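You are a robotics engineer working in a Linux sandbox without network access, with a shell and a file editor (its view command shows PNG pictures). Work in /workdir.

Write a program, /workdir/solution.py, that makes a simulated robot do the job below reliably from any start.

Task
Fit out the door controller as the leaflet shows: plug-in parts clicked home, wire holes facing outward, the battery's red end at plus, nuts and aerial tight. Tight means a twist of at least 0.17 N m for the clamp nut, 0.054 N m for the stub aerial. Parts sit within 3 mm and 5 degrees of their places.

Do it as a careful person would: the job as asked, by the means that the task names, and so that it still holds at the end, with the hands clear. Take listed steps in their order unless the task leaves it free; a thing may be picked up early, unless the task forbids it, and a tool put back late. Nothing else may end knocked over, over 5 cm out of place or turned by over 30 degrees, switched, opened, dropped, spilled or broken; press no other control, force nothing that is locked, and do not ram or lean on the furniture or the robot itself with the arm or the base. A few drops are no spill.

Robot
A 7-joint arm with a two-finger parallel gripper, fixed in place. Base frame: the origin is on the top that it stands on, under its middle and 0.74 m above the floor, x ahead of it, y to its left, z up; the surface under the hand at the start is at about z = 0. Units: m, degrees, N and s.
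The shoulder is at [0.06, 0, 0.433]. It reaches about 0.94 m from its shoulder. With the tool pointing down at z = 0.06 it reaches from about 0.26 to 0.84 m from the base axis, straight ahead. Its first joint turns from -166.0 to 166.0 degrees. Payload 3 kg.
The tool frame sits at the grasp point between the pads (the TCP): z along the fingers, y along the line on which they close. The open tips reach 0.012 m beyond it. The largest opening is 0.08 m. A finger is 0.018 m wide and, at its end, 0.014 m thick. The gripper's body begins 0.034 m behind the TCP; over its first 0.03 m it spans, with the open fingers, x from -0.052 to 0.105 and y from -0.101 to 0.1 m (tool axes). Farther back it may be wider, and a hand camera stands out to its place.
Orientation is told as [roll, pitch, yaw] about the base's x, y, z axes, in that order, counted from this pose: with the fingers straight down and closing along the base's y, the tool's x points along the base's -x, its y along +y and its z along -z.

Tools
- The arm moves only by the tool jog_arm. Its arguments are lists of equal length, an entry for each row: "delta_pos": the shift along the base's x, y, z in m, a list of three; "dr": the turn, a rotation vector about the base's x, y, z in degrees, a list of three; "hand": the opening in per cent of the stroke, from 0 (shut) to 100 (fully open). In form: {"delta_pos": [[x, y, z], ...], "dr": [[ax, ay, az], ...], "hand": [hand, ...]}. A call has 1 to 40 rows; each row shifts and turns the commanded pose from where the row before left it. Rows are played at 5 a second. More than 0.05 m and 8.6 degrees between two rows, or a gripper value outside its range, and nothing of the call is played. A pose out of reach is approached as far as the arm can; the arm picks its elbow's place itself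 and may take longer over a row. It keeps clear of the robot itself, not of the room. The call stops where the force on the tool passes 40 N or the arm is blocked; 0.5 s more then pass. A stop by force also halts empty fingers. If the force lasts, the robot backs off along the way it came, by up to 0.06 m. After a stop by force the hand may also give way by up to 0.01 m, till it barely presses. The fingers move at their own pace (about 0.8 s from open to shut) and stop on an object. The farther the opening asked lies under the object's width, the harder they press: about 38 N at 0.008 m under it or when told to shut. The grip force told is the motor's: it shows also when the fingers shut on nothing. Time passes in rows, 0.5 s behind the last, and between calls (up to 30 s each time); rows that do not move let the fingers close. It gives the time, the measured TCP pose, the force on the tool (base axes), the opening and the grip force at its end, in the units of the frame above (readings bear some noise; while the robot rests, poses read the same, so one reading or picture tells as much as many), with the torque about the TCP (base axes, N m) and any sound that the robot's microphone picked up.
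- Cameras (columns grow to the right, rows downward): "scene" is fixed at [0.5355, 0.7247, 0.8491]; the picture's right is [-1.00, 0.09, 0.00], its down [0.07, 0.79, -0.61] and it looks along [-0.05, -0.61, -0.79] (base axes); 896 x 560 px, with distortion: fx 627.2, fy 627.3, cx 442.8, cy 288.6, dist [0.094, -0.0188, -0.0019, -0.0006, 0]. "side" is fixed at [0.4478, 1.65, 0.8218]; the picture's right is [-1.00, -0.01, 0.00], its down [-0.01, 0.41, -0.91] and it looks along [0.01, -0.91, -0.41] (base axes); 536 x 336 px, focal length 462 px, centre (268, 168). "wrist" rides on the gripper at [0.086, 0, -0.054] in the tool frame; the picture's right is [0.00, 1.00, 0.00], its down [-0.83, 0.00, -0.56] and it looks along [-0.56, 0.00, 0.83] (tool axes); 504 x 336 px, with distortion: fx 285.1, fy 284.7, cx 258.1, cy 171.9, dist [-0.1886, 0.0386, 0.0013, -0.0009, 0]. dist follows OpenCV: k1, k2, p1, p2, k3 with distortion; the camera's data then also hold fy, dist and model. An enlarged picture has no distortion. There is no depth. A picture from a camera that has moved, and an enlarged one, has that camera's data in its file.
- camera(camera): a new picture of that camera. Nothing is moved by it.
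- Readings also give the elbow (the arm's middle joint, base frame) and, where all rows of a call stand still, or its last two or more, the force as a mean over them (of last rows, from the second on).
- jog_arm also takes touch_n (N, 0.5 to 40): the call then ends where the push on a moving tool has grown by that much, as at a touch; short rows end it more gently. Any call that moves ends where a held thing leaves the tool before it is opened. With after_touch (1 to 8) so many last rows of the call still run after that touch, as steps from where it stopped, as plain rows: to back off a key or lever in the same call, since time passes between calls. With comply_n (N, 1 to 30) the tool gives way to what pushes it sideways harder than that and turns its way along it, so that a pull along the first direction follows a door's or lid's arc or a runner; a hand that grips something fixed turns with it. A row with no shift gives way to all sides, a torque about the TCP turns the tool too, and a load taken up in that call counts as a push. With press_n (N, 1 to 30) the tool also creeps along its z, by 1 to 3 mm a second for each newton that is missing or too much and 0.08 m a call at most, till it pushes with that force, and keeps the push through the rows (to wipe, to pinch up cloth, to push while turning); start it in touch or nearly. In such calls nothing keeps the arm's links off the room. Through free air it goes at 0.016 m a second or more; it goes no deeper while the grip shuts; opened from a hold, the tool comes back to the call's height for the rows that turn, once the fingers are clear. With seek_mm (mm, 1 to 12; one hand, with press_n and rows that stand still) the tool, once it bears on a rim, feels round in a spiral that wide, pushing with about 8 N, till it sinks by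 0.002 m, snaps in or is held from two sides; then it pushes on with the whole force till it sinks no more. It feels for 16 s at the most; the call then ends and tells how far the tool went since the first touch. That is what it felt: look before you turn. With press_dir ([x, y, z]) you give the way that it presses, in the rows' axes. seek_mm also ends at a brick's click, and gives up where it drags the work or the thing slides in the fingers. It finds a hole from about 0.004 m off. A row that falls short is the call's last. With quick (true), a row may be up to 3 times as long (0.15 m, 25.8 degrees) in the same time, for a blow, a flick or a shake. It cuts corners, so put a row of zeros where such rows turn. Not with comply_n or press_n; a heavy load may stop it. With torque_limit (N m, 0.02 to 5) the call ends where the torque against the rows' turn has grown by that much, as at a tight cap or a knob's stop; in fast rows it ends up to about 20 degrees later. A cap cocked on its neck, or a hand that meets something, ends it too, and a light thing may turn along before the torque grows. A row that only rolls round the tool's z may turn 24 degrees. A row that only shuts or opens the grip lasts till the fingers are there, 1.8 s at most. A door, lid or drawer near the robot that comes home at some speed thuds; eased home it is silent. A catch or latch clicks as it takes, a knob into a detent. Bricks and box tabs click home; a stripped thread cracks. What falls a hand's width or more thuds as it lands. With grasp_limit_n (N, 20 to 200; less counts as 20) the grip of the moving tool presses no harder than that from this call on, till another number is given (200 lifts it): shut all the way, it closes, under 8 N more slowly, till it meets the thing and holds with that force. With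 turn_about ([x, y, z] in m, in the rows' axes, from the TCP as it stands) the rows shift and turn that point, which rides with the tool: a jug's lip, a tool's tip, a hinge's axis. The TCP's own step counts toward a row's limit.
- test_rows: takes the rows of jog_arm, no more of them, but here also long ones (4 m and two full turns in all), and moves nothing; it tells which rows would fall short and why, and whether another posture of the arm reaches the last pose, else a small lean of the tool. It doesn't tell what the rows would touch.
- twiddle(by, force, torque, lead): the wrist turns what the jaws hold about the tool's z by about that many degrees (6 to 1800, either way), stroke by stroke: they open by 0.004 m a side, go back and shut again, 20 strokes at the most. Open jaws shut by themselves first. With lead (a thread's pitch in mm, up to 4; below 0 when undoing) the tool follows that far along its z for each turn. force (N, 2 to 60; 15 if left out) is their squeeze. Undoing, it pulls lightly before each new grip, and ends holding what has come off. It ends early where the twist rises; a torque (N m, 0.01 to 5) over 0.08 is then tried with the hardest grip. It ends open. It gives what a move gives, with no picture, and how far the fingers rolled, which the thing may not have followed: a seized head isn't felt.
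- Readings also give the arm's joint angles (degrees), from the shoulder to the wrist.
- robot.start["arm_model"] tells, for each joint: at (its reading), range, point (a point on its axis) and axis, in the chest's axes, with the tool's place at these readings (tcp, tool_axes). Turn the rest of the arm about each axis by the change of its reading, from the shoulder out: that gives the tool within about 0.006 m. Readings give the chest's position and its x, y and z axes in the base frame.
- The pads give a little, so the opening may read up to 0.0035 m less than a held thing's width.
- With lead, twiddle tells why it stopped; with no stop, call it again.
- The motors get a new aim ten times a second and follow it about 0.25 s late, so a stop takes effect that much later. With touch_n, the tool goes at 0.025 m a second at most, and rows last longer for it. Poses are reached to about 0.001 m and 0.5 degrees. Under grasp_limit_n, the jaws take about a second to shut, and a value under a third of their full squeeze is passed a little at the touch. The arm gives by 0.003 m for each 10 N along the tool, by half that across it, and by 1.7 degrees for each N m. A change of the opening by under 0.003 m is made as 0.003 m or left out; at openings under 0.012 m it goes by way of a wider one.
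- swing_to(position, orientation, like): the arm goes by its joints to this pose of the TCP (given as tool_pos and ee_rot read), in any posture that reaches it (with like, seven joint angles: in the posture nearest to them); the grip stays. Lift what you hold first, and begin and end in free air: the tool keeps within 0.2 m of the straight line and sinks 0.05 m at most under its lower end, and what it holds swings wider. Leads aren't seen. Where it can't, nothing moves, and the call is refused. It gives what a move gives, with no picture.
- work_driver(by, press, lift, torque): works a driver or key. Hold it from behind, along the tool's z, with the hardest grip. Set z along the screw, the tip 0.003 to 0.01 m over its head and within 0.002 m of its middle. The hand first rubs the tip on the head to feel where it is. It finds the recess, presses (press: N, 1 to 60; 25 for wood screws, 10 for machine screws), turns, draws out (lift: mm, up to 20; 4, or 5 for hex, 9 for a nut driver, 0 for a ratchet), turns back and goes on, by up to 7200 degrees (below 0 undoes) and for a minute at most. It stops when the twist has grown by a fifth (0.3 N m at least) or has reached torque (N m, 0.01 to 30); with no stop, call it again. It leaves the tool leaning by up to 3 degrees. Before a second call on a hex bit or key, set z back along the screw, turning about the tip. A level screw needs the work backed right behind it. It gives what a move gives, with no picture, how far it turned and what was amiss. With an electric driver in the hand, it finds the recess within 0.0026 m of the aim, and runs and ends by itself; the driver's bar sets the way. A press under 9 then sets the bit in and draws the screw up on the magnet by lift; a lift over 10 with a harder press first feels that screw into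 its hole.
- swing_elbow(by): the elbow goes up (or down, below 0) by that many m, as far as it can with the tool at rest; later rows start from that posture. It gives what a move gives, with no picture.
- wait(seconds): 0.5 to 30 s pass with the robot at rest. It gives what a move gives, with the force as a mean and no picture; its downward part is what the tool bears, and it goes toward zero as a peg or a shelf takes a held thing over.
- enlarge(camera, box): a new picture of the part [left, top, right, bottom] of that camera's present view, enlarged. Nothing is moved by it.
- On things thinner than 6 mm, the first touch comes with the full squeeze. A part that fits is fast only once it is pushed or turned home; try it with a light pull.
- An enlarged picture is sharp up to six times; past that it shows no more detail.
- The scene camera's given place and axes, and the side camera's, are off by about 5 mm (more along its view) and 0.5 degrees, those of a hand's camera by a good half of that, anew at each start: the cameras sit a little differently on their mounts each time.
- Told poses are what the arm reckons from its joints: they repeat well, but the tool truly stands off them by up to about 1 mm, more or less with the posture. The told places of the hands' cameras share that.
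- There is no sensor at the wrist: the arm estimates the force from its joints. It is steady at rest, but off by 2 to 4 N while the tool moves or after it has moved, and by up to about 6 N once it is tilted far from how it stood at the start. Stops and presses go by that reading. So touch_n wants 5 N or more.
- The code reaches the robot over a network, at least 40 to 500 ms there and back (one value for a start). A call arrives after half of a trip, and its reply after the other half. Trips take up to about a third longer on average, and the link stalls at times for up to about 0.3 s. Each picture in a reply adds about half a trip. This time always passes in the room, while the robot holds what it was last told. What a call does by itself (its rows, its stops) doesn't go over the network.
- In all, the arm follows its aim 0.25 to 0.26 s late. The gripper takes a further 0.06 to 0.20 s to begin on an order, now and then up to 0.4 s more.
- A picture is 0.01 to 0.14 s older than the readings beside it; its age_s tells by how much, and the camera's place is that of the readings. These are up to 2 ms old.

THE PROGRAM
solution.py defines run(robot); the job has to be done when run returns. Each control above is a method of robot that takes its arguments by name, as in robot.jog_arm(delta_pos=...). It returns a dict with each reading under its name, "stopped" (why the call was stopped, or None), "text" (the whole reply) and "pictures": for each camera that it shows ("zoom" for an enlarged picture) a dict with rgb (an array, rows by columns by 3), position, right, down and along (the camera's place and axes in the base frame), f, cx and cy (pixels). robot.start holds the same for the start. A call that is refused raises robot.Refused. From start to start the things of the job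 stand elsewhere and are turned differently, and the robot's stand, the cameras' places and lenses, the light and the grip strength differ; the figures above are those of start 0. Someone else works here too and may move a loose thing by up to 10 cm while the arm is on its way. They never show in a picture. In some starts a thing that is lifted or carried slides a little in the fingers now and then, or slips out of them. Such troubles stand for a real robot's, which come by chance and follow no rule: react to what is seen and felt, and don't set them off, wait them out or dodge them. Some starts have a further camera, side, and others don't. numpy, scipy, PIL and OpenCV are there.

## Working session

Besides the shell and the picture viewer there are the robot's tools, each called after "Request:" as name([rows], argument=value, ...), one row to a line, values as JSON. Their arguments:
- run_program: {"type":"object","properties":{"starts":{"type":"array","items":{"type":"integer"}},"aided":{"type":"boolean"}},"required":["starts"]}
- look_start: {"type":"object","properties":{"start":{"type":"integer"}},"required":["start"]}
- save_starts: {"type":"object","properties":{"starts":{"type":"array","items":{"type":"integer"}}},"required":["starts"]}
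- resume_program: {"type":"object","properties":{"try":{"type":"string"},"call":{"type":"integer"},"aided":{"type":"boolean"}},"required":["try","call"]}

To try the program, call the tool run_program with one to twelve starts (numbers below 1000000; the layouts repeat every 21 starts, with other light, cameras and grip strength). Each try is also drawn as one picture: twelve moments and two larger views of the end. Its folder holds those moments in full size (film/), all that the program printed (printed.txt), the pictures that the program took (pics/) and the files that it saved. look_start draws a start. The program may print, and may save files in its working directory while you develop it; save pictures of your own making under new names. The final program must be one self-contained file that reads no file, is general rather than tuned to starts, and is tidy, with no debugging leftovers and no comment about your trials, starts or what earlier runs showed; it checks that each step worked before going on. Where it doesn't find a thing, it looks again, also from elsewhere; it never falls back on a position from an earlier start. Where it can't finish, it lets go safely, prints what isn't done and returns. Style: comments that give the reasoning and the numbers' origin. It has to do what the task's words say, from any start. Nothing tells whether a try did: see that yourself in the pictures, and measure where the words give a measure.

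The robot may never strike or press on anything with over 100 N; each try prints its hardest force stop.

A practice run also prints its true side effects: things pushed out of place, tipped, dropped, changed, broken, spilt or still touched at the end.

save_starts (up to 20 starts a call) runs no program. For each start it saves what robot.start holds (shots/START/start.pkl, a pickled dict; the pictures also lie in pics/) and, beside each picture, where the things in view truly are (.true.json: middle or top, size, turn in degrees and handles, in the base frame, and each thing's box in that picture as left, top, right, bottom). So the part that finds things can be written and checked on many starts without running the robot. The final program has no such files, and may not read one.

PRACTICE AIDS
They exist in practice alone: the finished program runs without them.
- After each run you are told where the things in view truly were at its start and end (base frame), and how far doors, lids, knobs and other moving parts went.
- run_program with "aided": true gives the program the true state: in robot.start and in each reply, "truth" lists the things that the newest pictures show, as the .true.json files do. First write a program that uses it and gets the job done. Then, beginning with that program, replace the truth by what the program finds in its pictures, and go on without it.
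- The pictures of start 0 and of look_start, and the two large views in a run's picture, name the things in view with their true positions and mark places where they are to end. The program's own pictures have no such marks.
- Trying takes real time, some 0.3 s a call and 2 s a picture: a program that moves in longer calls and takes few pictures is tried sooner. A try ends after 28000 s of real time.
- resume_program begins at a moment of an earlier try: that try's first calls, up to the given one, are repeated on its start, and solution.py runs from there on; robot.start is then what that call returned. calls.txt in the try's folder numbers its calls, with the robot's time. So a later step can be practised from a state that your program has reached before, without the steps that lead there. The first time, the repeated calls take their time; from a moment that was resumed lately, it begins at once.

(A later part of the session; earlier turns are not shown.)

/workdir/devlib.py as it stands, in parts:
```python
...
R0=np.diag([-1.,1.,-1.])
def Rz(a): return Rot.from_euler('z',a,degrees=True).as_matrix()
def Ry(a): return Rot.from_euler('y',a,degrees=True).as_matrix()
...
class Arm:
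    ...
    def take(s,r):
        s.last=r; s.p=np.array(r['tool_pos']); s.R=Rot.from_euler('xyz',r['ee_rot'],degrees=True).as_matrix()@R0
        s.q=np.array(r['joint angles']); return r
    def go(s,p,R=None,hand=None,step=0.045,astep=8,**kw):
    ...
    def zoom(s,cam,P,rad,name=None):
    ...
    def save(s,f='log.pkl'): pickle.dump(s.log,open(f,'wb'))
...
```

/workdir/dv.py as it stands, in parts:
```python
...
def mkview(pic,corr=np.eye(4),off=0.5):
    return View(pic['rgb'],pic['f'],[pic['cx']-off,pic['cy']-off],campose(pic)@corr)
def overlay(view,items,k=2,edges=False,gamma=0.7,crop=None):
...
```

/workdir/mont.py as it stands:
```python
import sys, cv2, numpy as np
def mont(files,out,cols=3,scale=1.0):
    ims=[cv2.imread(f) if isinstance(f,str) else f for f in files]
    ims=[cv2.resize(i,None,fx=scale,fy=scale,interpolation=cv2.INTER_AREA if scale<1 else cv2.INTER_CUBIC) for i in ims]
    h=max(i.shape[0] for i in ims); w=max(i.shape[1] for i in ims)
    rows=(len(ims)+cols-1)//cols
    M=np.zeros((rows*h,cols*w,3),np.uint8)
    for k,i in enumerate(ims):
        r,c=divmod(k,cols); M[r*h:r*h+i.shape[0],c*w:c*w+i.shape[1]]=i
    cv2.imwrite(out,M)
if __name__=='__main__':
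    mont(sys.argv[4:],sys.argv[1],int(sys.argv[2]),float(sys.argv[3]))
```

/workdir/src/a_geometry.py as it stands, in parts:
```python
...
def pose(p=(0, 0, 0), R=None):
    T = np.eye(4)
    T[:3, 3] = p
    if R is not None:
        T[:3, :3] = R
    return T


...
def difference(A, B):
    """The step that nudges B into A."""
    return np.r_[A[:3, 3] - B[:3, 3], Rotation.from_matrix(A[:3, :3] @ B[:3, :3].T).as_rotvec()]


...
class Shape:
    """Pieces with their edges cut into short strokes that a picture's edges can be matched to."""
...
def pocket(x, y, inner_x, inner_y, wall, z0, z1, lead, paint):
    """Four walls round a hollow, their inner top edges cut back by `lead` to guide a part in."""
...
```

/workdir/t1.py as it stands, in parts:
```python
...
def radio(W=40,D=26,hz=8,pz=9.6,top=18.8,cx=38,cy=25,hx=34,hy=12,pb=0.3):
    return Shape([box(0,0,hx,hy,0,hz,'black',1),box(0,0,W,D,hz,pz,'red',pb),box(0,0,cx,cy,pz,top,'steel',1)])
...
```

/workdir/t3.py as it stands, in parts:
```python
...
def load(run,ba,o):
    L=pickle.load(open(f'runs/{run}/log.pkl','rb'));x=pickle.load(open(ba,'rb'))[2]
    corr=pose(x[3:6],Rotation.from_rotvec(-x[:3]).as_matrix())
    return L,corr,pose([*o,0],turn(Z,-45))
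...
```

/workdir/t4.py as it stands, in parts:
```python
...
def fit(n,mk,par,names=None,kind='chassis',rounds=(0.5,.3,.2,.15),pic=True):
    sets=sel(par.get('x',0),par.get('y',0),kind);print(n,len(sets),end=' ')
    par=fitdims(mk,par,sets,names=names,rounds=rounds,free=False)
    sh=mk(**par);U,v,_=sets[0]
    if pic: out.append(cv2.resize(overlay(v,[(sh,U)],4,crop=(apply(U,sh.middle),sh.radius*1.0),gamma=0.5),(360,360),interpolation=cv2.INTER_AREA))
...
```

View /workdir/start0/pics/000_scene.png

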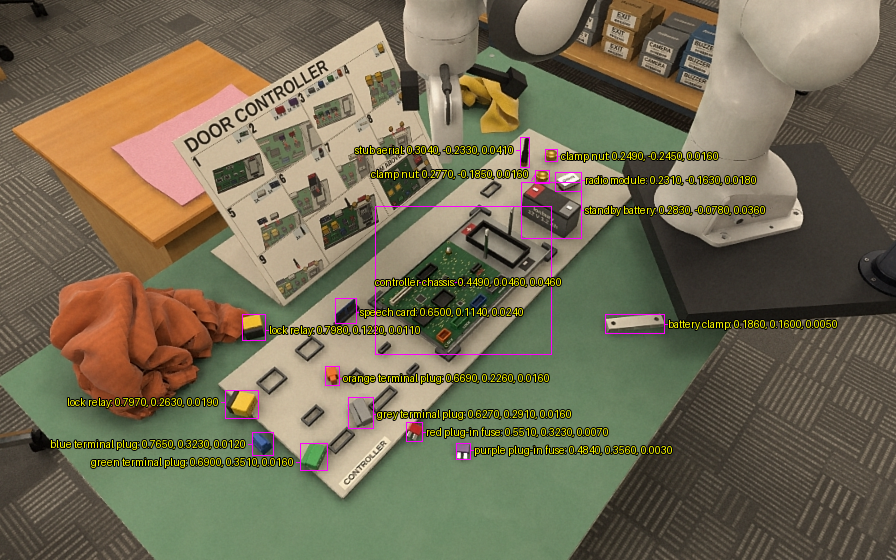

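```bash
cd /workdir && cat t4.py e2.py && ls v runs shots/0 shots/0/pics && python3 -c "
import pickle
s=pickle.load(open('shots/0/start.pkl','rb'))
print(s.keys()); print(s['arm_model']); print(s['text'][:1500])
for k,v in s['pictures'].items(): print(k,{a:(b if a!='rgb' else b.shape) for a,b in v.items()})
"
```

```text
from t3 import *
S=[(U,View(r,f,c,T),n) for U,r,f,c,T,n in pickle.load(open('v/sets.pkl','rb'))]
def sock(x,y,ix,iy,w,z1,b,z0=19.6): return Shape(pocket(x,y,ix,iy,w,z0,z1,b,'c'))
def sel(x,y,kind='chassis',z=22): return [[U,v,U] for U,v,k in S if k==kind and v.shows(apply(U,np.array([x,y,z])*MM),30)]
def fit(n,mk,par,names=None,kind='chassis',rounds=(0.5,.3,.2,.15),pic=True):
    sets=sel(par.get('x',0),par.get('y',0),kind);print(n,len(sets),end=' ')
    par=fitdims(mk,par,sets,names=names,rounds=rounds,free=False)
    sh=mk(**par);U,v,_=sets[0]
    if pic: out.append(cv2.resize(overlay(v,[(sh,U)],4,crop=(apply(U,sh.middle),sh.radius*1.0),gamma=0.5),(360,360),interpolation=cv2.INTER_AREA))
out=[]
if __name__=='__main__':
    D={'orange':(-122.5,-56,15.6,9.6,2.3,27),'green':(-81,-56,30.6,9.6,2.3,27),'blue':(-35.8,-56,23.1,9.6,2.3,27),'grey':(13.1,-56,38.1,9.6,2.3,27),'rel1':(-114,-8,28.6,21.6,2.3,25.6),'rel2':(-68,-8,28.6,21.6,2.3,25.6),'purple':(-20,-8,14.6,2,3.2,27.4),'red':(18,-8,14.6,2,3.2,27.4),'card':(-105,50,44.6,2.2,3.5,27.2),'radio':(-43,50,34.6,12.6,2.3,27),'bat':(90,0,45,99,2.8,26)}
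    for n,d in D.items():
        fit(n,sock,dict(zip('x y ix iy w z1'.split(),d),b=1.2,z0=11 if n=='bat' else 19.6),'x y ix iy w z1 b'.split()+['z0']*(n=='bat'),pic=n in('orange','purple','card','bat'))
    def chip(x,y,s,i): return Shape([box(x,y,s,s,19.59,19.6,'w'),box(x,y,i,i,19.6,19.65,'black')])
    for x,y,s in((-90,22,15),(-30,19,11),(-55,-34,9),(0,-32,9)): fit('chip',chip,dict(x=x,y=y,s=s,i=s-2),pic=False)
    def hole(x,y,r,i): return Shape([lathe(x,y,[(r,19.59),(r,19.6)],'gold',16),lathe(x,y,[(i,19.6),(i,19.65)],'black',16)])
    for x in(-132,36):
        for y in(-69,69): fit('hole',hole,dict(x=x,y=y,r=2.7,i=1.7),pic=False)
    def lab(x,y,a,b,z): return Shape([box(x,y,a,b,z-0.01,z,'w')])
    for x in(-20,18): fit('lab',lab,dict(x=x,y=-17,a=16,b=4,z=19.6),pic=False)
    for y in(-64,64): fit('lab',lab,dict(x=90,y=y,a=28,b=16,z=11),rounds=(1.5,1,.7,.5,.3,.2))
    def stud(x,y,r,z1,z2,rt): return Shape([lathe(x,y,[(r,11),(r,z1)],'s',24),lathe(x,y,[(r,z1),(r,z2-1.5),(rt,z2)],'s',24)])
    for x in(55,125): fit('stud',stud,dict(x=x,y=0,r=3,z1=72,z2=84,rt=1.7),rounds=(1,.7,.5,.3,.2))
    def jack(x,y,rh,zh,r,z2,rt): return Shape([lathe(x,y,[(rh,19.6),(rh,zh)],'s',6),lathe(x,y,[(r,zh),(r,z2-1.5),(rt,z2)],'s',24)])
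    fit('jack',jack,dict(x=17,y=52,rh=5.5,zh=25,r=3,z2=33,rt=1.7),rounds=(1,.7,.5,.3,.2))
    def plate(x,y,a,b,z,lw,lz,pa,pb,px): return Shape([box(0,0,a,b,8,z,'s'),box(px,0,pa,pb,18,19.6,'pcb')]+[box(0,s*(b-lw)/2,a,lw,z,lz,'s') for s in(-1,1)])
    S=[(U,v,k) for U,v,k in S]
    sets=[[U,v,U] for U,v,k in S if k=='chassis'][::2]
    fitdims(plate,dict(x=0,y=0,a=280,b=160,z=11,lw=2,lz=18,pa=176,pb=146,px=-48),sets,names='a b z lw lz pa pb px'.split(),rounds=(1,.5,.3,.2),free=False)
    mont(out,'v/m1.png',5)
    # nests orthophoto
    acc=0;w=0
    for U,v,k in S[:60]:
        if k=='nests' and np.linalg.norm(U[:2,3]-[.449,-.046])<.01:
            xs,ys=np.meshgrid(np.arange(-400,-140,.25),np.arange(160,-120,-.25));P=apply(U,np.stack([xs,ys,0*xs+13],-1)*MM);uv=v.project(P).astype(np.float32)
            m=v.shows(P);acc=acc+cv2.remap(v.rgb,uv[...,0],uv[...,1],1)*m[...,None].astype(np.float32);w=w+m
    im=(acc/np.maximum(w,1)[...,None]).astype(np.uint8)[:,:,::-1].copy()
    for x in range(-400,-140,20):
        cv2.putText(im,str(x),(int((x+400)*4)-15,12),0,.4,(0,0,255))
        for y in range(160,-120,-20): cv2.circle(im,(int((x+400)*4),int((160-y)*4)),2,(0,0,255),-1);cv2.putText(im,str(y),(0,int((160-y)*4)),0,.4,(0,0,255))
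    cv2.imwrite('v/m2.png',im)
def run(robot):
    a=Arm(robot)
    T=robot.start['truth']
    t0=time.time()
    ae=[t for t in T if t['name']=='stub aerial'][0]
    B=Rz(ae['yaw']); c=np.array([*ae['centre'][:2],0])-B@[0.2998,0.0948,0]
    print(c,ae['yaw'])
    W=lambda x,y,z:c+B@[x,y,z]
    def azof(P): return np.degrees(np.arctan2(P[1],P[0]-0.06))
    def fingers(tag):
        a.zoom('wrist',a.p+a.R@[0,0,-0.005],0.035,tag)
    for h in (100,50,25,0):
        a.go(a.p,hand=h); a.take(robot.wait(seconds=1)); 
        if h>=50:
            for sg in(-1,1): a.zoom('wrist',a.p+a.R@[0,sg*0.0004*h,0],0.02,'finger')
        else: a.zoom('wrist',a.p,0.02,'finger')
    a.go(a.p,hand=100)
    pts=[(-0.1,-0.04),(-0.02,-0.04),(-0.1,0.04),(-0.02,0.04),(0.085,-0.04),(0.085,0.04)]
    az=azof(c)
    for dy,pitch in ((-90,0),(0,0),(90,0),(180,0),(45,30)):
        for x,y in pts:
            P=W(x,y,0.025)
            a.look(P,az+dy,0.26,pitch)
            a.zoom('wrist',P,0.052,'chassis')
        P=W(0,0,0.02); a.look(P,az+dy,0.3,pitch); a.zoom('wrist',P,0.13,'wide')
    for dy in (0,90):
        for x,y in [(-0.2,-0.03),(-0.2,0.08),(-0.3,-0.03),(-0.3,0.08),(0.2,0.09)]:
            P=W(x,y,0.01); a.look(P,azof(P)+dy,0.26); a.zoom('wrist',P,0.07,'nests')
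    a.save()
    print(time.time()-t0)
runs:
003_start1
004_start0
005_start7
006_start1
006_start3

shots/0:
pics
start.pkl

shots/0/pics:
000_scene.json
000_scene.png
000_scene.true.json
000_side.json
000_side.png
000_side.true.json
000_wrist.json
000_wrist.png
000_wrist.true.json

v:
ba1.pkl
ba3.pkl
ba3.png
corr7.pkl
m1.png
m2.png
m3.png
poses7.pkl
sets.pkl
dict_keys(['stopped', 'text', 'time_s', 'tool_pos', 'ee_rot', 'ft_force', 'ft_torque', 'opening', 'finger_force', 'joint angles', 'elbow', 'chest position', 'chest axes', 'pictures', 'arm_model'])
{'at': [0.79, -8.49, 2.1, 150.28, 0.49, 38.17, 2.34], 'range': [[-164.0, 164.0], [-99.0, 99.0], [-164.0, 164.0], [6.0, 174.0], [-164.0, 164.0], [-33.0, 179.0], [-209.0, 119.0]], 'point': [[0.06, 0.0, 0.0], [0.06, 0.0, 0.0], [0.0134, -0.0006, 0.3126], [0.0949, 0.0035, 0.3247], [0.3969, 0.0173, 0.074], [0.3969, 0.0173, 0.074], [0.4849, 0.0211, -0.0329]], 'axis': [[0.0, 0.0, 1.0], [-0.0139, 0.9999, 0.0], [-0.1476, -0.002, 0.989], [-0.0501, 0.9987, -0.0054], [0.6179, 0.0268, -0.7858], [-0.0435, 0.9991, -0.0001], [0.0007, -0.0001, -1.0]], 'slides': [False, False, False, False, False, False, False], 'tcp': [0.4849, 0.0211, -0.1329], 'tool_axes': [[-1.0, -0.0025, -0.0007], [-0.0025, 1.0, -0.0001], [0.0007, -0.0001, -1.0]]}
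time_s: 0.0
tool_pos: [0.4849, 0.0215, 0.3001]
ee_rot: [0.0, 0.0, 0.2]
ft_force: [0.0, 0.0, 0.0]
ft_torque: [0.0, 0.0, -0.01]
opening: 0.0799
finger_force: 0.1
joint angles: [0.8, -8.5, 2.1, 150.3, 0.5, 38.2, 2.3]
elbow: [0.0949, 0.0041, 0.7579]
chest position: [0.0001, -0.0001, 0.4331]
chest axes: [[1.0, 0.0004, 0.0], [-0.0004, 1.0, 0.0], [0.0, 0.0, 1.0]]
scene {'position': array([0.5355, 0.7247, 0.8491]), 'right': array([-0.9963,  0.0854,  0.    ]), 'down': array([ 0.0675,  0.7874, -0.6127]), 'along': array([-0.0523, -0.6104, -0.7903]), 'f': 627.2, 'cx': 442.8, 'cy': 288.6, 'fy': 627.3, 'dist': array([ 0.094 , -0.0188, -0.0019, -0.0006,  0.    ]), 'model': 'radial', 'age_s': 0.102, 'rgb': (560, 896, 3)}
wrist {'position': array([0.3983, 0.0211, 0.3536]), 'right': array([-3.5e-03,  1.0e+00,  9.0e-04]), 'down': array([0.8264, 0.0024, 0.5631]), 'along': array([ 0.5631,  0.0028, -0.8264]), 'f': 285.1, 'cx': 258.1, 'cy': 171.9, 'fy': 284.7, 'dist': array([-0.1886,  0.0386,  0.0013, -0.0009,  0.    ]), 'model': 'radial', 'age_s': 0.018, 'rgb': (336, 504, 3)}
side {'position': array([0.4478, 1.65  , 0.8218]), 'right': array([-0.9999, -0.0148,  0.    ]), 'down': array([-0.0061,  0.4118, -0.9113]), 'along': array([ 0.0135, -0.9112, -0.4118]), 'f': 461.6, 'cx': 268.0, 'cy': 168.0, 'age_s': 0.075, 'rgb': (336, 536, 3)}
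```

```bash
cd /workdir && cat t3.py | head -40; python3 -c "
import cv2
im=cv2.imread('v/m2.png');print(im.shape);cv2.imwrite('v/m3.png',cv2.resize(im,None,fx=.7,fy=.7,interpolation=cv2.INTER_AREA))"
```

```text
from dv import *
def frame(x,y,ix,iy,w,z0,z1,paint,b):
    return [box(x,y+s*(iy+w)/2,ix+2*w,w,z0,z1,paint,b) for s in(-1,1)]+[box(x+s*(ix+w)/2,y,w,iy,z0,z1,paint,b) for s in(-1,1)]
def frame2(x,y,ix,iy,w,z0,z1,paint,b):
    return [box(x,y+s*(iy+w)/2,ix,w,z0,z1,paint,b) for s in(-1,1)]+[box(x+s*(ix+w)/2,y,w,iy+2*w,z0,z1,paint,b) for s in(-1,1)]
def pcb():
    P=[box(-48,0,176,146,18,19.6,'pcb')]
    for x in(-132,36):
        for y in(-69,69): P+=[lathe(x,y,[(2.7,19.6),(2.7,19.62)],'gold',16),lathe(x,y,[(1.7,19.62),(1.7,19.64)],'black',16)]
    for x,y,s in((-90,22,15),(-30,19,11),(-55,-34,9),(0,-32,9)): P+=[box(x,y,s,s,19.6,19.65,'w'),box(x,y,s-2,s-2,19.65,19.7,'black')]
    P+=[box(-20,-17,16,4,19.6,19.65,'purple'),box(18,-17,16,4,19.6,19.65,'red')]
    return Shape(P)
def load(run,ba,o):
    L=pickle.load(open(f'runs/{run}/log.pkl','rb'));x=pickle.load(open(ba,'rb'))[2]
    corr=pose(x[3:6],Rotation.from_rotvec(-x[:3]).as_matrix())
    return L,corr,pose([*o,0],turn(Z,-45))
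if __name__=='__main__':
    sh=pcb();sets=[]
    for a in (('006_start1','v/ba1.pkl',(0.449,-0.046)),('006_start3','v/ba3.pkl',(0.308,0.095))):
        L,corr,T=load(*a)
        for off in (0,0.5):
            V=[mkview(l['pic'],off=off) for l in L if l['name'] in('chassis','wide')]
            for v in V: v.T0=v.T
            it=[sh,T,V];c=joint([it],corr,[1,.7,.5,.3,.3,.2,.2])
            print(off,(difference(c,np.eye(4))*[1e3,1e3,1e3,57,57,57]).round(2),(difference(it[1],T)*[1e3,1e3,1e3,57,57,57]).round(2),sum(explained(sh,it[1],v,.15) for v in V))
        for l in L:
            v=mkview(l['pic'],c)
            if l['name']=='chassis':
                U,_=refine(sh,it[1],[v],[.4,.3,.2,.15],prior=(it[1],np.diag(1/np.array([.0003]*3+[.001]*3)**2)))
                sets.append((U,v,l['name']))
            elif l['name']=='nests': sets.append((it[1],v,l['name']))
            elif l['name']=='finger': sets.append((pose(l['p'],l['R']),v,('finger',l['opening'])))
    pickle.dump([(U,v.rgb,v.f,v.centre,v.T,n) for U,v,n in sets],open('v/sets.pkl','wb'))
(1120, 1040, 3)
```

View /workdir/v/m3.png

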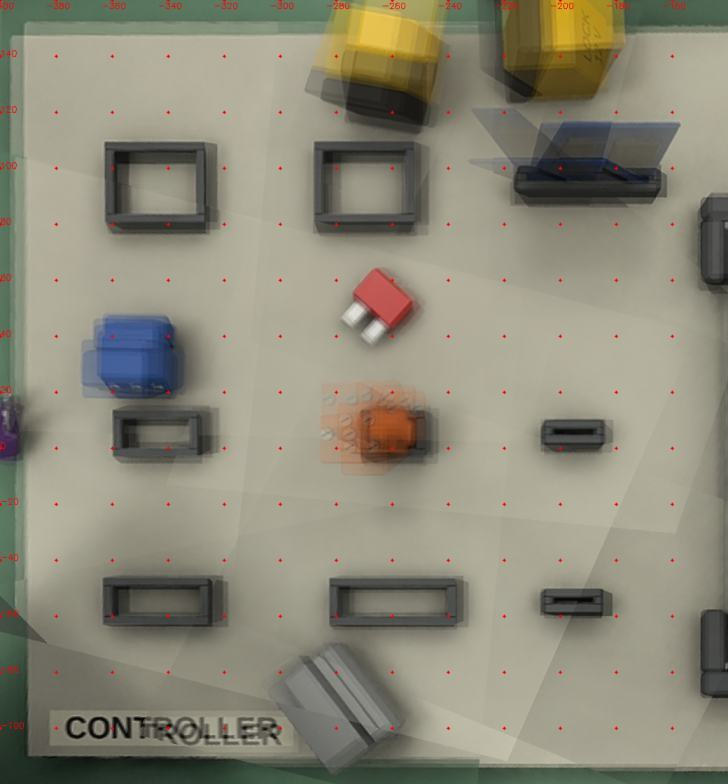

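```bash
cd /workdir && cat > t5.py <<'E'
from t4 import *
def nest(x,y,ix,iy,w,z1,b,z0=8): return Shape(pocket(x,y,ix,iy,w,z0,z1,b,'c'))
D={'rel1':(-345,95,29.5,22.5,3,14),'rel2':(-270,95,29.5,22.5,3,14),'blue':(-345,5,24,10.5,3,14),'green':(-345,-55,31.5,10.5,3,14),'grey':(-260,-55,39,10.5,3,14),'orange':(-260,5,16.5,10.5,3,14),'f1':(-195,5,15.5,2.6,3,14),'f2':(-195,-55,15.5,2.6,3,14),'card':(-190,95,45.5,3,3,14),'radio':(200,95,35.5,13.5,3,14)}
for n,d in D.items():
    try: fit(n,nest,dict(zip('x y ix iy w z1'.split(),d),b=1.0),'x y ix iy w z1 b'.split(),kind='nests',rounds=(1,.7,.5,.3,.2,.15))
    except Exception as e: print(n,e)
mont(out,'v/m1.png',5)
im=cv2.imread('v/m1.png');cv2.imwrite('v/m1.png',cv2.resize(im,None,fx=.7,fy=.7,interpolation=cv2.INTER_AREA))
E
python3 t5.py
```

```text
rel1 4 x=-344.78 y=94.88 ix=29.22 iy=22.33 w=3.23 z1=13.37 b=0.24
rel2 8 x=-269.97 y=94.96 ix=29.28 iy=22.36 w=3.21 z1=13.28 b=0.22
blue 6 x=-344.43 y=5.03 ix=23.66 iy=10.25 w=3.26 z1=13.31 b=0.28
green 4 x=-344.26 y=-54.67 ix=31.10 iy=10.20 w=3.22 z1=13.49 b=0.38
grey 8 x=-259.78 y=-54.74 ix=38.78 iy=10.29 w=3.20 z1=13.35 b=0.27
orange 12 x=-259.90 y=5.00 ix=15.63 iy=9.67 w=3.60 z1=13.35 b=1.27
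f1 8 x=-195.03 y=5.10 ix=15.03 iy=2.24 w=3.07 z1=15.15 b=0.06
f2 5 x=-195.00 y=-54.97 ix=16.64? iy=3.47 w=2.38 z1=15.59? b=2.28
card 4 x=-190.11 y=95.02 ix=44.60? iy=2.21 w=3.06 z1=15.49 b=0.44
radio 3 x=200.19 y=96.85 ix=35.62 iy=13.43 w=2.89 z1=14.76 b=0.07
```

View /workdir/v/m1.png

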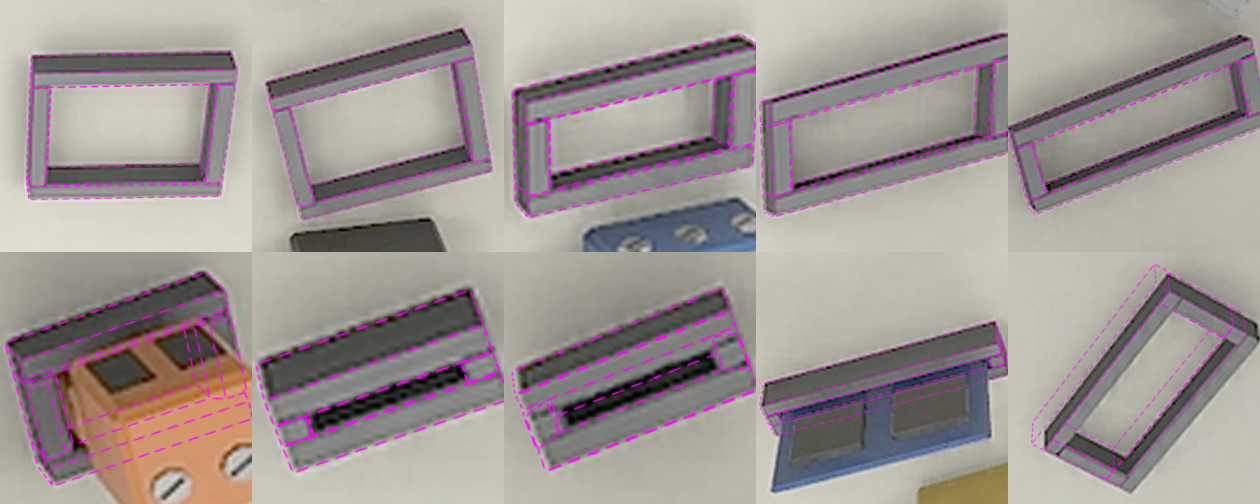

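```bash
cd /workdir && cat > t5.py <<'E'
from t4 import *
def nest(x,y,ix,iy,w,z1,b,z0=8): return Shape(pocket(x,y,ix,iy,w,z0,z1,b,'c'))
fit('radio',nest,dict(x=200,y=100,ix=35.2,iy=13.2,w=3.2,z1=13.3,b=.3),'x y'.split(),kind='nests',rounds=(1,.7,.5,.3,.2,.15),pic=False)
F=[(U,v,k) for U,v,k in S if k[0]=='finger']
for U,v,k in F: print(k)
mont([overlay(v,[],1,gamma=.5) for U,v,k in F[:6]],'v/m1.png',3)
E
python3 t5.py
```

```text
radio 3 x=199.66 y=100.46
('finger', 0.0799)
('finger', 0.0799)
('finger', 0.04)
('finger', 0.04)
('finger', 0.02)
('finger', 0.0)
('finger', 0.08)
('finger', 0.08)
('finger', 0.04)
('finger', 0.04)
('finger', 0.02)
('finger', 0.0)
```

View /workdir/v/m1.png

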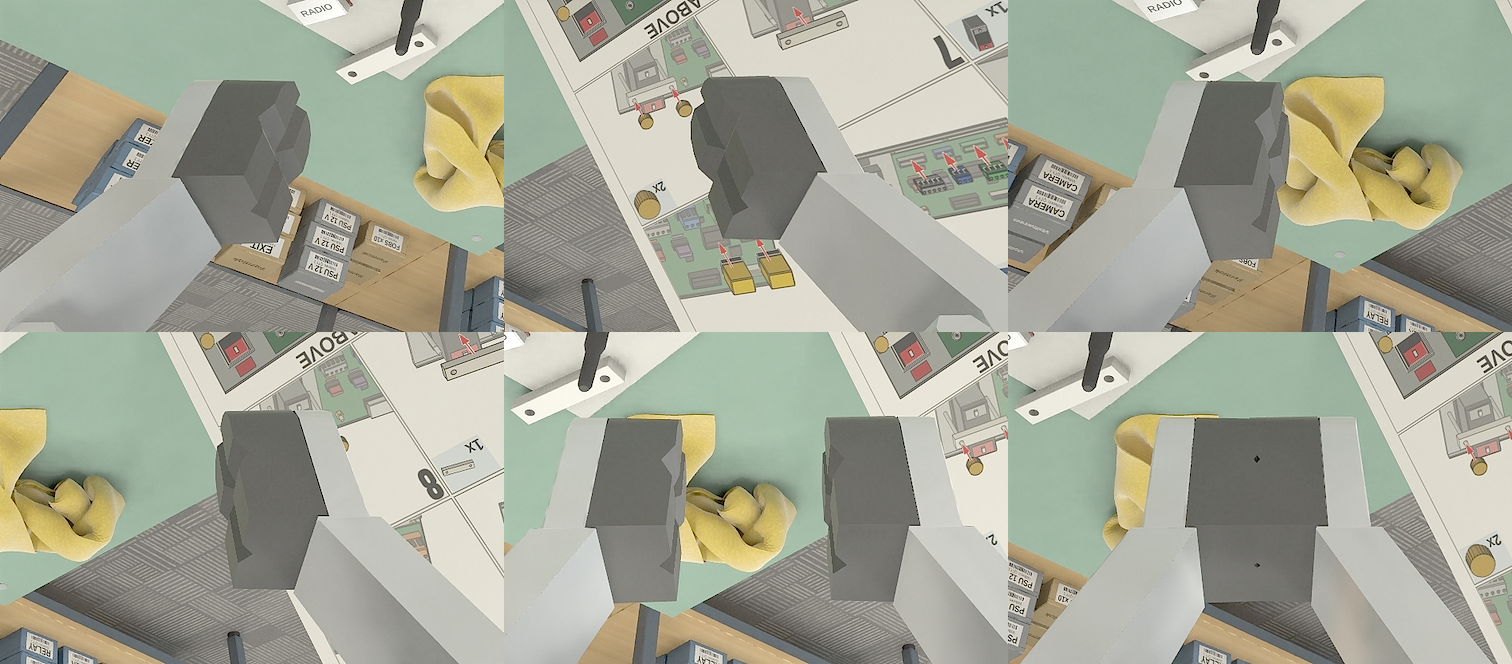

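```bash
cd /workdir
cat > src/d_kinematics.py <<'E'


# ---------------------------------------------------------------- the arm's joints

# Link lengths of the arm (a Franka Panda), as the joint axes in robot.start["arm_model"] give them.
UPPER_ARM, FOREARM, ELBOW_OFFSET, WRIST_OFFSET, WRIST_TO_TCP = 0.316, 0.384, 0.0825, 0.088, 0.207
DOWN = np.diag([-1.0, 1.0, -1.0])


def spin(axis, degrees):
    """Rotation matrices about a coordinate axis (0, 1, 2) for an array of angles."""
    c, s = np.cos(np.radians(degrees)), np.sin(np.radians(degrees))
    R = np.zeros(np.shape(degrees) + (3, 3))
    i, j = (axis + 1) % 3, (axis + 2) % 3
    R[..., axis, axis], R[..., i, i], R[..., j, j], R[..., j, i], R[..., i, j] = 1, c, c, s, -s
    return R


class Joints:
    """Forward and inverse kinematics for arrays of postures (degrees, as the robot tells them)."""

    def __init__(self, start):
        model = start['arm_model']
        self.low, self.high = np.array(model['range'], float).T
        self.shoulder = np.add(start['chest position'], model['point'][1])

    def chain(self, q):
        """Shoulder-to-hand landmarks: elbow, wrist centre, the forearm's axes and the TCP pose."""
        q = np.moveaxis(np.asarray(q, float), -1, 0)
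        upper = spin(2, q[0]) @ spin(1, q[1]) @ spin(2, q[2])
        elbow = self.shoulder + upper @ [ELBOW_OFFSET, 0, UPPER_ARM]
        lower = upper @ spin(1, q[3])
        wrist = elbow + lower @ [-ELBOW_OFFSET, 0, FOREARM]
        fore = lower @ spin(2, q[4])
        last = fore @ spin(1, q[5])
        T = np.zeros(q.shape[1:] + (4, 4))
        T[..., :3, :3] = last @ spin(2, q[6])
        T[..., :3, 3] = wrist + last @ [-WRIST_OFFSET, 0, WRIST_TO_TCP]
        T[..., 3, 3] = 1
        return elbow, wrist, fore, T

    def postures(self, T, step=10.0):
        """For n TCP poses, the postures (n, m, 7) that reach them, the last joint sampled; NaN where none does."""
        q7 = np.arange(self.low[6] + 4, self.high[6], step)
        last = T[:, None, :3, :3] @ spin(2, -q7)
        to_wrist = T[:, None, :3, 3] - last @ [-WRIST_OFFSET, 0, WRIST_TO_TCP] - self.shoulder
        a, b = np.hypot(UPPER_ARM, ELBOW_OFFSET), np.hypot(FOREARM, ELBOW_OFFSET)
        with np.errstate(invalid='ignore', divide='ignore'):
            # The elbow's angle follows from the distance between shoulder and wrist centre.
            q4 = (np.arccos(((to_wrist ** 2).sum(-1) - a * a - b * b) / (2 * a * b))
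                  + np.arctan2(ELBOW_OFFSET, UPPER_ARM) + np.arctan2(ELBOW_OFFSET, FOREARM))
            # That same line, in the forearm's axes and in those of the last link, gives joints 5 and 6.
            u = ELBOW_OFFSET * (np.cos(q4) - 1) - UPPER_ARM * np.sin(q4)
            w = ELBOW_OFFSET * np.sin(q4) + UPPER_ARM * np.cos(q4) + FOREARM
            seen = np.einsum('nmij,nmi->nmj', last, to_wrist)
            q5 = np.arcsin(-seen[..., 1] / u)
            q5 = np.concatenate([q5, np.where(q5 > 0, np.pi, -np.pi) - q5], 1)
            q4, u, w, seen, last = (np.concatenate([v, v], 1) for v in (q4, u, w, seen, last))
            q6 = np.arctan2(u * np.cos(q5), w) - np.arctan2(seen[..., 0], seen[..., 2])
            q4, q5, q6 = np.degrees([q4, q5, (q6 + np.pi / 2) % (2 * np.pi) - np.pi / 2])
            upper = last @ spin(1, -q6) @ spin(2, -q5) @ spin(1, -q4)
            q1, q2, q3 = np.degrees([np.arctan2(upper[..., 1, 2], upper[..., 0, 2]), np.arccos(upper[..., 2, 2]),
                                     np.arctan2(upper[..., 2, 1], -upper[..., 2, 0])])
            q = np.stack([q1, q2, q3, q4, q5, q6, np.broadcast_to(np.tile(q7, 2), q1.shape)], -1)
            # The shoulder reaches the same pose bent the other way.
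            other = q * [1, -1, 1, 1, 1, 1, 1] - 180 * np.sign(q) * [1, 0, 1, 0, 0, 0, 0]
            q = np.concatenate([q, other], 1)
            q[~((q > self.low) & (q < self.high)).all(-1)] = np.nan
        return q
E
cat > t6.py <<'E'
from dv import *
s=pickle.load(open('shots/0/start.pkl','rb'))
J=Joints(s)
e,w,f,T=J.chain(s['arm_model']['at']);print(e,w,T.round(4),s['tool_pos'],s['elbow'])
L=pickle.load(open('runs/006_start1/log.pkl','rb'))
Q=np.array([l['q'] for l in L]);T=J.chain(Q)[3]
print(np.abs([difference(t,pose(l['p'],l['R'])) for t,l in zip(T,L)]).max(0))
t0=time.time();q=J.postures(np.tile(T,(20,1,1)));print(time.time()-t0,q.shape,np.isfinite(q[...,0]).sum(1)[:20])
ok=np.isfinite(q[0,:,0]);print(np.abs(J.chain(q[0][ok])[3]-T[0]).max());print(q[0][ok].round(0),Q[0])
E
python3 t6.py
```

```text
[0.09494291 0.00340384 0.75780902] [0.39695354 0.01717057 0.50708545] [[-1.000e+00 -2.500e-03  6.000e-04  4.850e-01]
 [-2.500e-03  1.000e+00 -1.000e-04  2.100e-02]
 [-6.000e-04 -1.000e-04 -1.000e+00  3.001e-01]
 [ 0.000e+00  0.000e+00  0.000e+00  1.000e+00]] [0.4849, 0.0215, 0.3001] [0.0949, 0.0041, 0.7579]
[0.00086386 0.00065572 0.0006199  0.00178856 0.00223525 0.0026827 ]
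0.0936579704284668 (1020, 132, 7) [20 20 20 20 20 20 33 28 23 15 15 13 14 18 31 31 36 27 19 26]
6.2341624917916505e-16
[[  87.   56. -100.  144.   61.   69.  -55.]
 [  93.   37. -104.  146.   46.   54.  -45.]
 [ 102.   24. -112.  148.   32.   46.  -35.]
 [ 117.   15. -128.  149.   18.   42.  -25.]
 [ 151.   10. -163.  150.    5.   40.  -15.]
 [-161.   11.  149.  150.   -9.   40.   -5.]
 [-135.   18.  121.  149.  -23.   43.    5.]
 [-122.   28.  108.  148.  -36.   48.   15.]
 [-114.   42.  102.  146.  -51.   57.   25.]
 [-108.   65.  100.  144.  -67.   76.   35.]
 [ -93.  -56.   80.  144.   61.   69.  -55.]
 [ -87.  -37.   76.  146.   46.   54.  -45.]
 [ -78.  -24.   68.  148.   32.   46.  -35.]
 [ -63.  -15.   52.  149.   18.   42.  -25.]
 [ -29.  -10.   17.  150.    5.   40.  -15.]
 [  19.  -11.  -31.  150.   -9.   40.   -5.]
 [  45.  -18.  -59.  149.  -23.   43.    5.]
 [  58.  -28.  -72.  148.  -36.   48.   15.]
 [  66.  -42.  -78.  146.  -51.   57.   25.]
 [  72.  -65.  -80.  144.  -67.   76.   35.]] [ 15.5 -10.9 -27.8 149.6  -7.8  40.3  -5.8]
```

```bash
cd /workdir && cat > mk.sh <<'E'
#!/bin/bash
cat src/a_geometry.py src/d_kinematics.py devlib.py "$1" > solution.py
E
cat > e3.py <<'E'
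def run(robot):
    a=Arm(robot); J=Joints(robot.start); out=open('out.txt','w')
    def P(*x): print(*x,file=out,flush=True)
    def swing(p,R,pick='near',tag=''):
        T=pose(p,R); q=J.postures(T[None])[0]; q=q[np.isfinite(q[:,0])]
        if not len(q): P(tag,'no ik'); return
        m=np.minimum(q-J.low,J.high-q).min(1)
        c=np.abs(q-a.q).sum(1)+30*np.maximum(15-m,0)
        if pick=='swivel': c=c-3*np.abs(q[:,2]).clip(0,60)
        like=q[c.argmin()]; t0=a.last['time_s']; q0=a.q
        try: r=a.take(robot.swing_to(position=list(map(float,p)),orientation=Rot.from_matrix(R@R0).as_euler('xyz',degrees=True).tolist(),like=like.tolist()))
        except robot.Refused as e: P(tag,'refused',e,like.round()); return
        P(tag,'swing dt',round(r['time_s']-t0,2),'maxdq',np.abs(like-q0).max().round(),'like',like.round(1),'got',a.q,'err',(difference(pose(a.p,a.R),T)*[1e3,1e3,1e3,57,57,57]).round(2),r['stopped'],r['ft_force'])
        return r
    def jog(d,tag='',**kw):
        t0=a.last['time_s']; goal=a.p+d; r=a.go(goal,**kw); P(tag,'jog dt',round(r['time_s']-t0,2),a.q,((a.p-goal)*1e3).round(2),r['stopped'],r['ft_force'])
    r=swing([.5,.1,.4],R0); P(r['text'])
    swing([.45,.2,.4],R0,'swivel'); jog([0,0,-.002]); jog([0,0,-.05]); jog([0,0,-.05]);jog([0,0,.1]);jog([0,0,0]);jog([0,0,-.05],step=.01);jog([0,0,.05],touch_n=10)
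    swing([.45,.25,.4],Rz(90)@Ry(50)@R0); jog([0,0,-.05]);jog([0,0,.05])
    swing([.45,.25,.4],Rz(-90)@Ry(-50)@R0); jog([0,0,-.05]);jog([0,0,.05])
    swing([.45,.25,.4],Rz(180)@R0);swing([.45,.25,.4],Rz(-90)@R0)
    c=robot.start['pictures']['scene']; C=c['position']+0.5*c['along']+[0,0,0.0]; C[2]=max(C[2],0.42); P('C',C)
    base=np.degrees(np.arctan2(C[1],C[0]-.06))
    for yaw,pitch,roll in ((0,0,0),(90,0,0),(-90,0,0),(180,0,0),(45,0,0),(0,-90,0),(0,-90,90),(0,-90,-90),(0,-90,180),(40,-90,0),(40,-90,90),(40,-120,90),(40,-120,0),(40,-120,-90)):
        if swing(C,Rz(base+yaw)@Ry(pitch)@R0@Rz(roll),tag=str((yaw,pitch,roll))): a.zoom('scene',a.p+a.R@[0.02,0,-.06],0.13,'hand')
    swing([.45,.1,.35],R0)
    for az in (-70,-35,0,35,70):
        if swing([.06+.33*np.cos(np.radians(az)),.33*np.sin(np.radians(az)),.33],Rz(az+180)@Ry(10)@R0,tag=f'ped{az}'):
            r=robot.enlarge(camera='wrist',box=[0,0,504,336]); a.log.append(dict(name='ped',pic=r['pictures']['zoom'],p=a.p.copy(),R=a.R.copy(),q=a.q.copy()))
    a.zoom('scene',[.06,0,.1],.25,'pedscene')
    a.save()
E
./mk.sh e3.py
```

```text
(no output)
```

Request:
run_program(starts=[0])

```text
start 0: the program ran to its end; ended at 94 s after 49 calls; force stops 0; side effects: none; picture: runs/007_start0/film.png
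truly, at the start (base frame, m): standby battery middle [0.283, -0.078, 0.036], turned -135.0 degrees; battery clamp middle [0.186, 0.16, 0.005], turned 2.0 degrees; orange terminal plug middle [0.669, 0.226, 0.016], turned -78.0 degrees; green terminal plug middle [0.69, 0.351, 0.016], turned -113.0 degrees; blue terminal plug middle [0.765, 0.323, 0.012], turned 133.0 degrees; grey terminal plug middle [0.627, 0.291, 0.016], turned -68.0 degrees; lock relay middle [0.797, 0.263, 0.019], turned -110.0 degrees; lock relay middle [0.798, 0.122, 0.011], turned 14.0 degrees; purple plug-in fuse middle [0.484, 0.356, 0.003], turned -9.0 degrees; red plug-in fuse middle [0.551, 0.323, 0.007], turned -24.0 degrees; speech card middle [0.65, 0.114, 0.024], turned -135.0 degrees; radio module middle [0.231, -0.163, 0.018], turned 27.0 degrees; clamp nut middle [0.277, -0.185, 0.016], turned -47.0 degrees; clamp nut middle [0.249, -0.245, 0.016], turned 133.0 degrees; stub aerial middle [0.304, -0.233, 0.041], turned -135.0 degrees; controller chassis middle [0.449, 0.046, 0.046], turned -135.0 degrees
truly, at the end (base frame, m): standby battery middle [0.283, -0.078, 0.036], turned -135.0 degrees; battery clamp middle [0.186, 0.16, 0.005], turned 2.0 degrees; orange terminal plug middle [0.669, 0.226, 0.016], turned -78.0 degrees; green terminal plug middle [0.69, 0.351, 0.016], turned -113.0 degrees; blue terminal plug middle [0.765, 0.323, 0.012], turned 133.0 degrees; grey terminal plug middle [0.627, 0.291, 0.016], turned -68.0 degrees; lock relay middle [0.797, 0.263, 0.019], turned -110.0 degrees; lock relay middle [0.798, 0.122, 0.011], turned 14.0 degrees; purple plug-in fuse middle [0.484, 0.356, 0.003], turned -9.0 degrees; red plug-in fuse middle [0.551, 0.323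, 0.007], turned -24.0 degrees; speech card middle [0.65, 0.114, 0.024], turned -135.0 degrees; radio module middle [0.231, -0.163, 0.018], turned 27.0 degrees; clamp nut middle [0.277, -0.185, 0.016], turned -47.0 degrees; clamp nut middle [0.249, -0.245, 0.016], turned 133.0 degrees; stub aerial middle [0.304, -0.233, 0.041], turned -135.0 degrees
```

```bash
cd /workdir && cat runs/007_start0/out.txt | cut -c1-260
```

```text
 swing dt 1.4 maxdq 21.0 like [ 22.3 -14.6  -9.2 139.4  -2.8  55.1  15. ] got [ 20.9 -14.5  -7.7 139.4  -2.5  55.   14.6] err [ 0.1  0.2  0.1 -0.1 -0.1  0.1] None [-0.5, -1.2, 0.9]
time_s: 1.4
tool_pos: [0.5001, 0.1002, 0.4001]
ee_rot: [-0.1, -0.1, 0.1]
ft_force: [-0.5, -1.2, 0.9]
ft_torque: [0.03, -0.06, -0.17]
opening: 0.0799
finger_force: 0.0
joint angles: [20.9, -14.5, -7.7, 139.4, -2.5, 55.0, 14.6]
elbow: [0.064, -0.0099, 0.7591]
chest position: [0.0001, -0.0001, 0.4331]
chest axes: [[1.0, 0.0, 0.0], [0.0, 1.0, 0.0], [0.0, 0.0, 1.0]]
 swing dt 2.2 maxdq 46.0 like [-12.6 -21.2  38.2 141.2  15.5  56.7  15. ] got [-11.1 -20.9  36.7 141.4  15.1  56.3  15.3] err [ 0.2 -0.2 -0.2  0.3 -0.2  0.1] None [1.2, 0.1, 1.3]
 jog dt 0.8 [-11.  -20.7  36.7 141.6  15.   56.   15.3] [-0.2 -0.1  0.2] None [0.9, 0.4, 1.4]
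 jog dt 1.1 [-11.6 -15.4  38.9 145.4  13.4  47.3  17. ] [-0.4  0.5 -0.4] None [0.0, 0.0, 2.1]
 jog dt 1.1 [-13.2  -8.2  41.  148.    8.9  38.3  20.5] [ 0.3 -0.4  0.4] None [0.2, 1.1, 1.9]
 jog dt 1.3 [-10.  -20.5  35.9 141.5  14.1  56.1  16.1] [-0.6  0.3  0. ] None [0.8, -0.3, 0.0]
 jog dt 0.9 [-10.  -20.5  35.9 141.4  14.1  56.2  16.2] [0.4 0.  0.3] None [1.2, -0.4, 0.2]
 jog dt 1.6 [-10.7 -15.   38.  145.2  12.3  47.5  17.9] [ 0.2 -0.3 -0.9] None [0.4, 0.4, 1.2]
 jog dt 2.7 [-11.  -20.7  36.8 141.5  14.5  56.2  15.7] [-0.1 -0.1  0.6] None [0.1, 0.8, -0.2]
 swing dt 2.3 maxdq 57.0 like [-12.3  19.8  64.9 112.9 -42.6 105.4 -25. ] got [-13.2  20.3  66.  112.9 -42.9 105.7 -24.7] err [-0.2  -0.1   0.1   0.1   0.06 -0.08] None [-0.1, -1.5, -1.9]
 jog dt 1.1 [ -9.7  25.5  62.1 114.8 -45.8 102.7 -19.9] [ 0.3  0.3 -0.2] None [0.3, -1.7, -0.2]
 jog dt 1.1 [-13.3  20.2  66.1 112.9 -42.8 105.7 -24.6] [-0.4  0.1  0.5] None [1.8, -0.9, -2.0]
 swing dt 4.8 maxdq 170.0 like [ -22.5   38.8   83.2  110.8  -53.8  118.3 -195. ] got [ -22.4   38.1   82.8  110.9  -53.3  117.8 -195.2] err [ 0.    0.4  -0.2   0.2  -0.06 -0.22] None [0.1, -1.2, -0.8]
 jog dt 1.2 [ -19.5   41.2   77.9  113.5  -55.7  113.9 -192. ] [-0.2 -0.6 -0.7] None [0.3, -1.0, 0.3]
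 jog dt 1.1 [ -22.4   37.2   82.4  111.2  -53.   117.1 -195.7] [-0.1  0.4  0.7] None [0.4, 0.0, -1.4]
 swing dt 3.0 maxdq 91.0 like [ -60.    61.4  108.4  132.3  -57.    83.3 -105. ] got [ -60.4   60.4  108.3  132.4  -56.3   82.4 -105.3] err [-0.2  0.3 -0.5  0.1  0.1 -0.2] None [2.2, -0.3, 1.1]
 swing dt 2.9 maxdq 90.0 like [ -60.    61.4  108.4  132.3  -57.    83.3 -195. ] got [ -59.8   62.   108.5  132.2  -57.4   83.8 -195. ] err [-0.3 -0.1  0.3  0.   0.   0.3] None [0.2, 0.1, 0.9]
C [0.50935 0.4195  0.45395]
(0, 0, 0) swing dt 6.3 maxdq 230.0 like [-21.7  61.   97.9  96.7 -60.3  93.6  35. ] got [-22.2  57.1  95.3  96.9 -56.6  90.7  33.5] err [-0.15  0.1  -0.35 -0.07  0.07  0.07] None [-0.2, -0.5, 0.8]
(90, 0, 0) swing dt 3.2 maxdq 88.0 like [-21.7  61.   97.9  96.7 -60.3  93.6 -55. ] got [-22.1  58.1  96.   96.9 -57.7  91.5 -56.4] err [ 0.15 -0.2  -0.15 -0.07 -0.07  0.27] None [1.3, -0.4, 1.0]
(-90, 0, 0) swing dt 5.0 maxdq 161.0 like [-15.3  23.6  67.6 100.4 -22.9  71.6 105. ] got [-13.4  22.2  64.9 100.3 -21.2  71.3 104. ] err [ 0.35 -0.1  -0.15 -0.14  0.   -0.13] None [0.1, -1.6, 0.5]
(180, 0, 0) swing dt 7.4 maxdq 269.0 like [ -15.3   23.6   67.6  100.4  -22.9   71.6 -165. ] got [ -15.7   23.7   68.1  100.6  -23.4   71.4 -164.4] err [-0.05  0.1   0.05  0.06 -0.21 -0.33] None [1.2, -0.8, 1.0]
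(45, 0, 0) swing dt 4.3 maxdq 129.0 like [ -6.   17.4  54.9 100.9 -15.1  69.6 -35. ] got [ -5.   17.   53.6 100.9 -14.5  69.4 -35.4] err [ 0.15 -0.1   0.05  0.1  -0.   -0.03] None [0.0, -0.1, 1.0]
(0, -90, 0) no ik
(0, -90, 90) no ik
(0, -90, -90) no ik
(0, -90, 180) no ik
(40, -90, 0) swing dt 4.2 maxdq 131.0 like [ -25.3    7.8   57.5  131.2  116.4   59.7 -145. ] got [ -24.2    7.5   56.3  131.2  116.7   59.8 -145. ] err [-0.05  0.2   0.15  0.   -0.   -0.13] None [2.5, 3.5, 2.0]
(40, -90, 90) swing dt 3.3 maxdq 90.0 like [-25.3   7.8  57.5 131.2 116.4  59.7 -55. ] got [-25.6   7.7  57.7 131.2 116.5  59.5 -55. ] err [ 0.55 -0.2   0.25 -0.11 -0.09 -0.23] None [1.1, 2.5, 1.2]
(40, -120, 90) swing dt 1.8 maxdq 25.0 like [-23.   28.6  53.  130.3 120.3  84.8 -75. ] got [-22.9  28.3  53.  130.3 120.3  84.6 -74.9] err [-0.45  0.5   0.15 -0.31 -0.06  0.07] None [1.0, 4.6, 2.0]
(40, -120, 0) swing dt 3.2 maxdq 90.0 like [ -23.    28.6   53.   130.3  120.3   84.8 -165. ] got [ -21.1   27.6   50.8  130.3  120.9   86.  -164.4] err [ 0.15 -0.1  -0.35  0.09 -0.06  0.15] None [3.5, 3.0, 2.4]
(40, -120, -90) swing dt 7.5 maxdq 269.0 like [-23.   28.6  53.  130.3 120.3  84.8 105. ] got [-24.   29.2  54.1 130.3 119.8  84.1 104.5] err [-0.05  0.   -0.35 -0.22 -0.17 -0.13] None [2.7, 3.4, 0.9]
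 swing dt 3.8 maxdq 110.0 like [-33.  -26.9  48.  150.5  25.6  51.2  -5. ] got [-31.1 -26.   46.1 150.6  24.1  50.7  -3.8] err [-0.3 -0.1 -0.6  0.   0.1 -0.1] None [0.8, 1.5, 0.0]
ped-70 swing dt 3.9 maxdq 131.0 like [ -14.8  -65.6  -63.   166.2  -65.7   65.2 -135. ] got [ -16.   -63.9  -62.2  166.3  -64.4   63.2 -136. ] err [-0.27 -0.4  -0.2   0.1  -0.28  0.05] None [1.0, -0.6, 1.9]
ped-35 swing dt 2.2 maxdq 36.0 like [  20.2  -65.6  -63.   166.2  -65.7   65.2 -135. ] got [  19.4  -64.3  -62.2  166.5  -65.2   63.8 -135.2] err [ 0.28  0.58 -0.3  -0.27 -0.05 -0.03] None [0.1, -1.5, 2.5]
ped0 swing dt 2.1 maxdq 36.0 like [  55.2  -65.5  -62.9  166.2  -65.7   65.1 -135. ] got [  53.8  -62.7  -61.6  166.3  -63.7   62.6 -136.2] err [ 0.2   0.2  -0.2  -0.1   0.1   0.08] None [0.1, -0.8, 1.2]
ped35 swing dt 2.1 maxdq 36.0 like [  90.2  -65.5  -62.9  166.2  -65.7   65.1 -135. ] got [  88.2  -62.6  -61.3  166.7  -63.9   61.9 -136.2] err [-0.62  0.42 -0.2   0.09 -0.3   0.08] None [1.2, -0.7, 0.6]
ped70 swing dt 2.2 maxdq 37.0 like [ 125.2  -65.5  -62.9  166.1  -65.7   65.1 -135. ] got [ 123.1  -62.1  -61.1  166.5  -63.2   61.9 -136.6] err [ 0.13 -0.2  -0.2  -0.16 -0.15  0.07] None [0.7, -0.6, 1.0]
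```

```bash
cd /workdir
cat > t6.py <<'E'
from dv import *
L=pickle.load(open('runs/007_start0/log.pkl','rb'))
H=[l for l in L if l['name']=='hand']
hand=Shape([box(0,0,40,204,-64,-34,'w'),box(0,0,63,204,-126,-64,'w')]+[box(0,s*47,18,14,-6,12,'b') for s in(-1,1)]+[box(86,0,2,2,-55,-53,'b')])
ims=[]
for l in H:
    v=mkview(l['pic']);im=overlay(v,[(hand,pose(l['p'],l['R']))],1,gamma=.7);ims.append(cv2.resize(im[:,130:-130],None,fx=.6,fy=.6,interpolation=cv2.INTER_AREA))
mont(ims,'v/m1.png',4)
E
python3 t6.py
```

```text
(no output)
```

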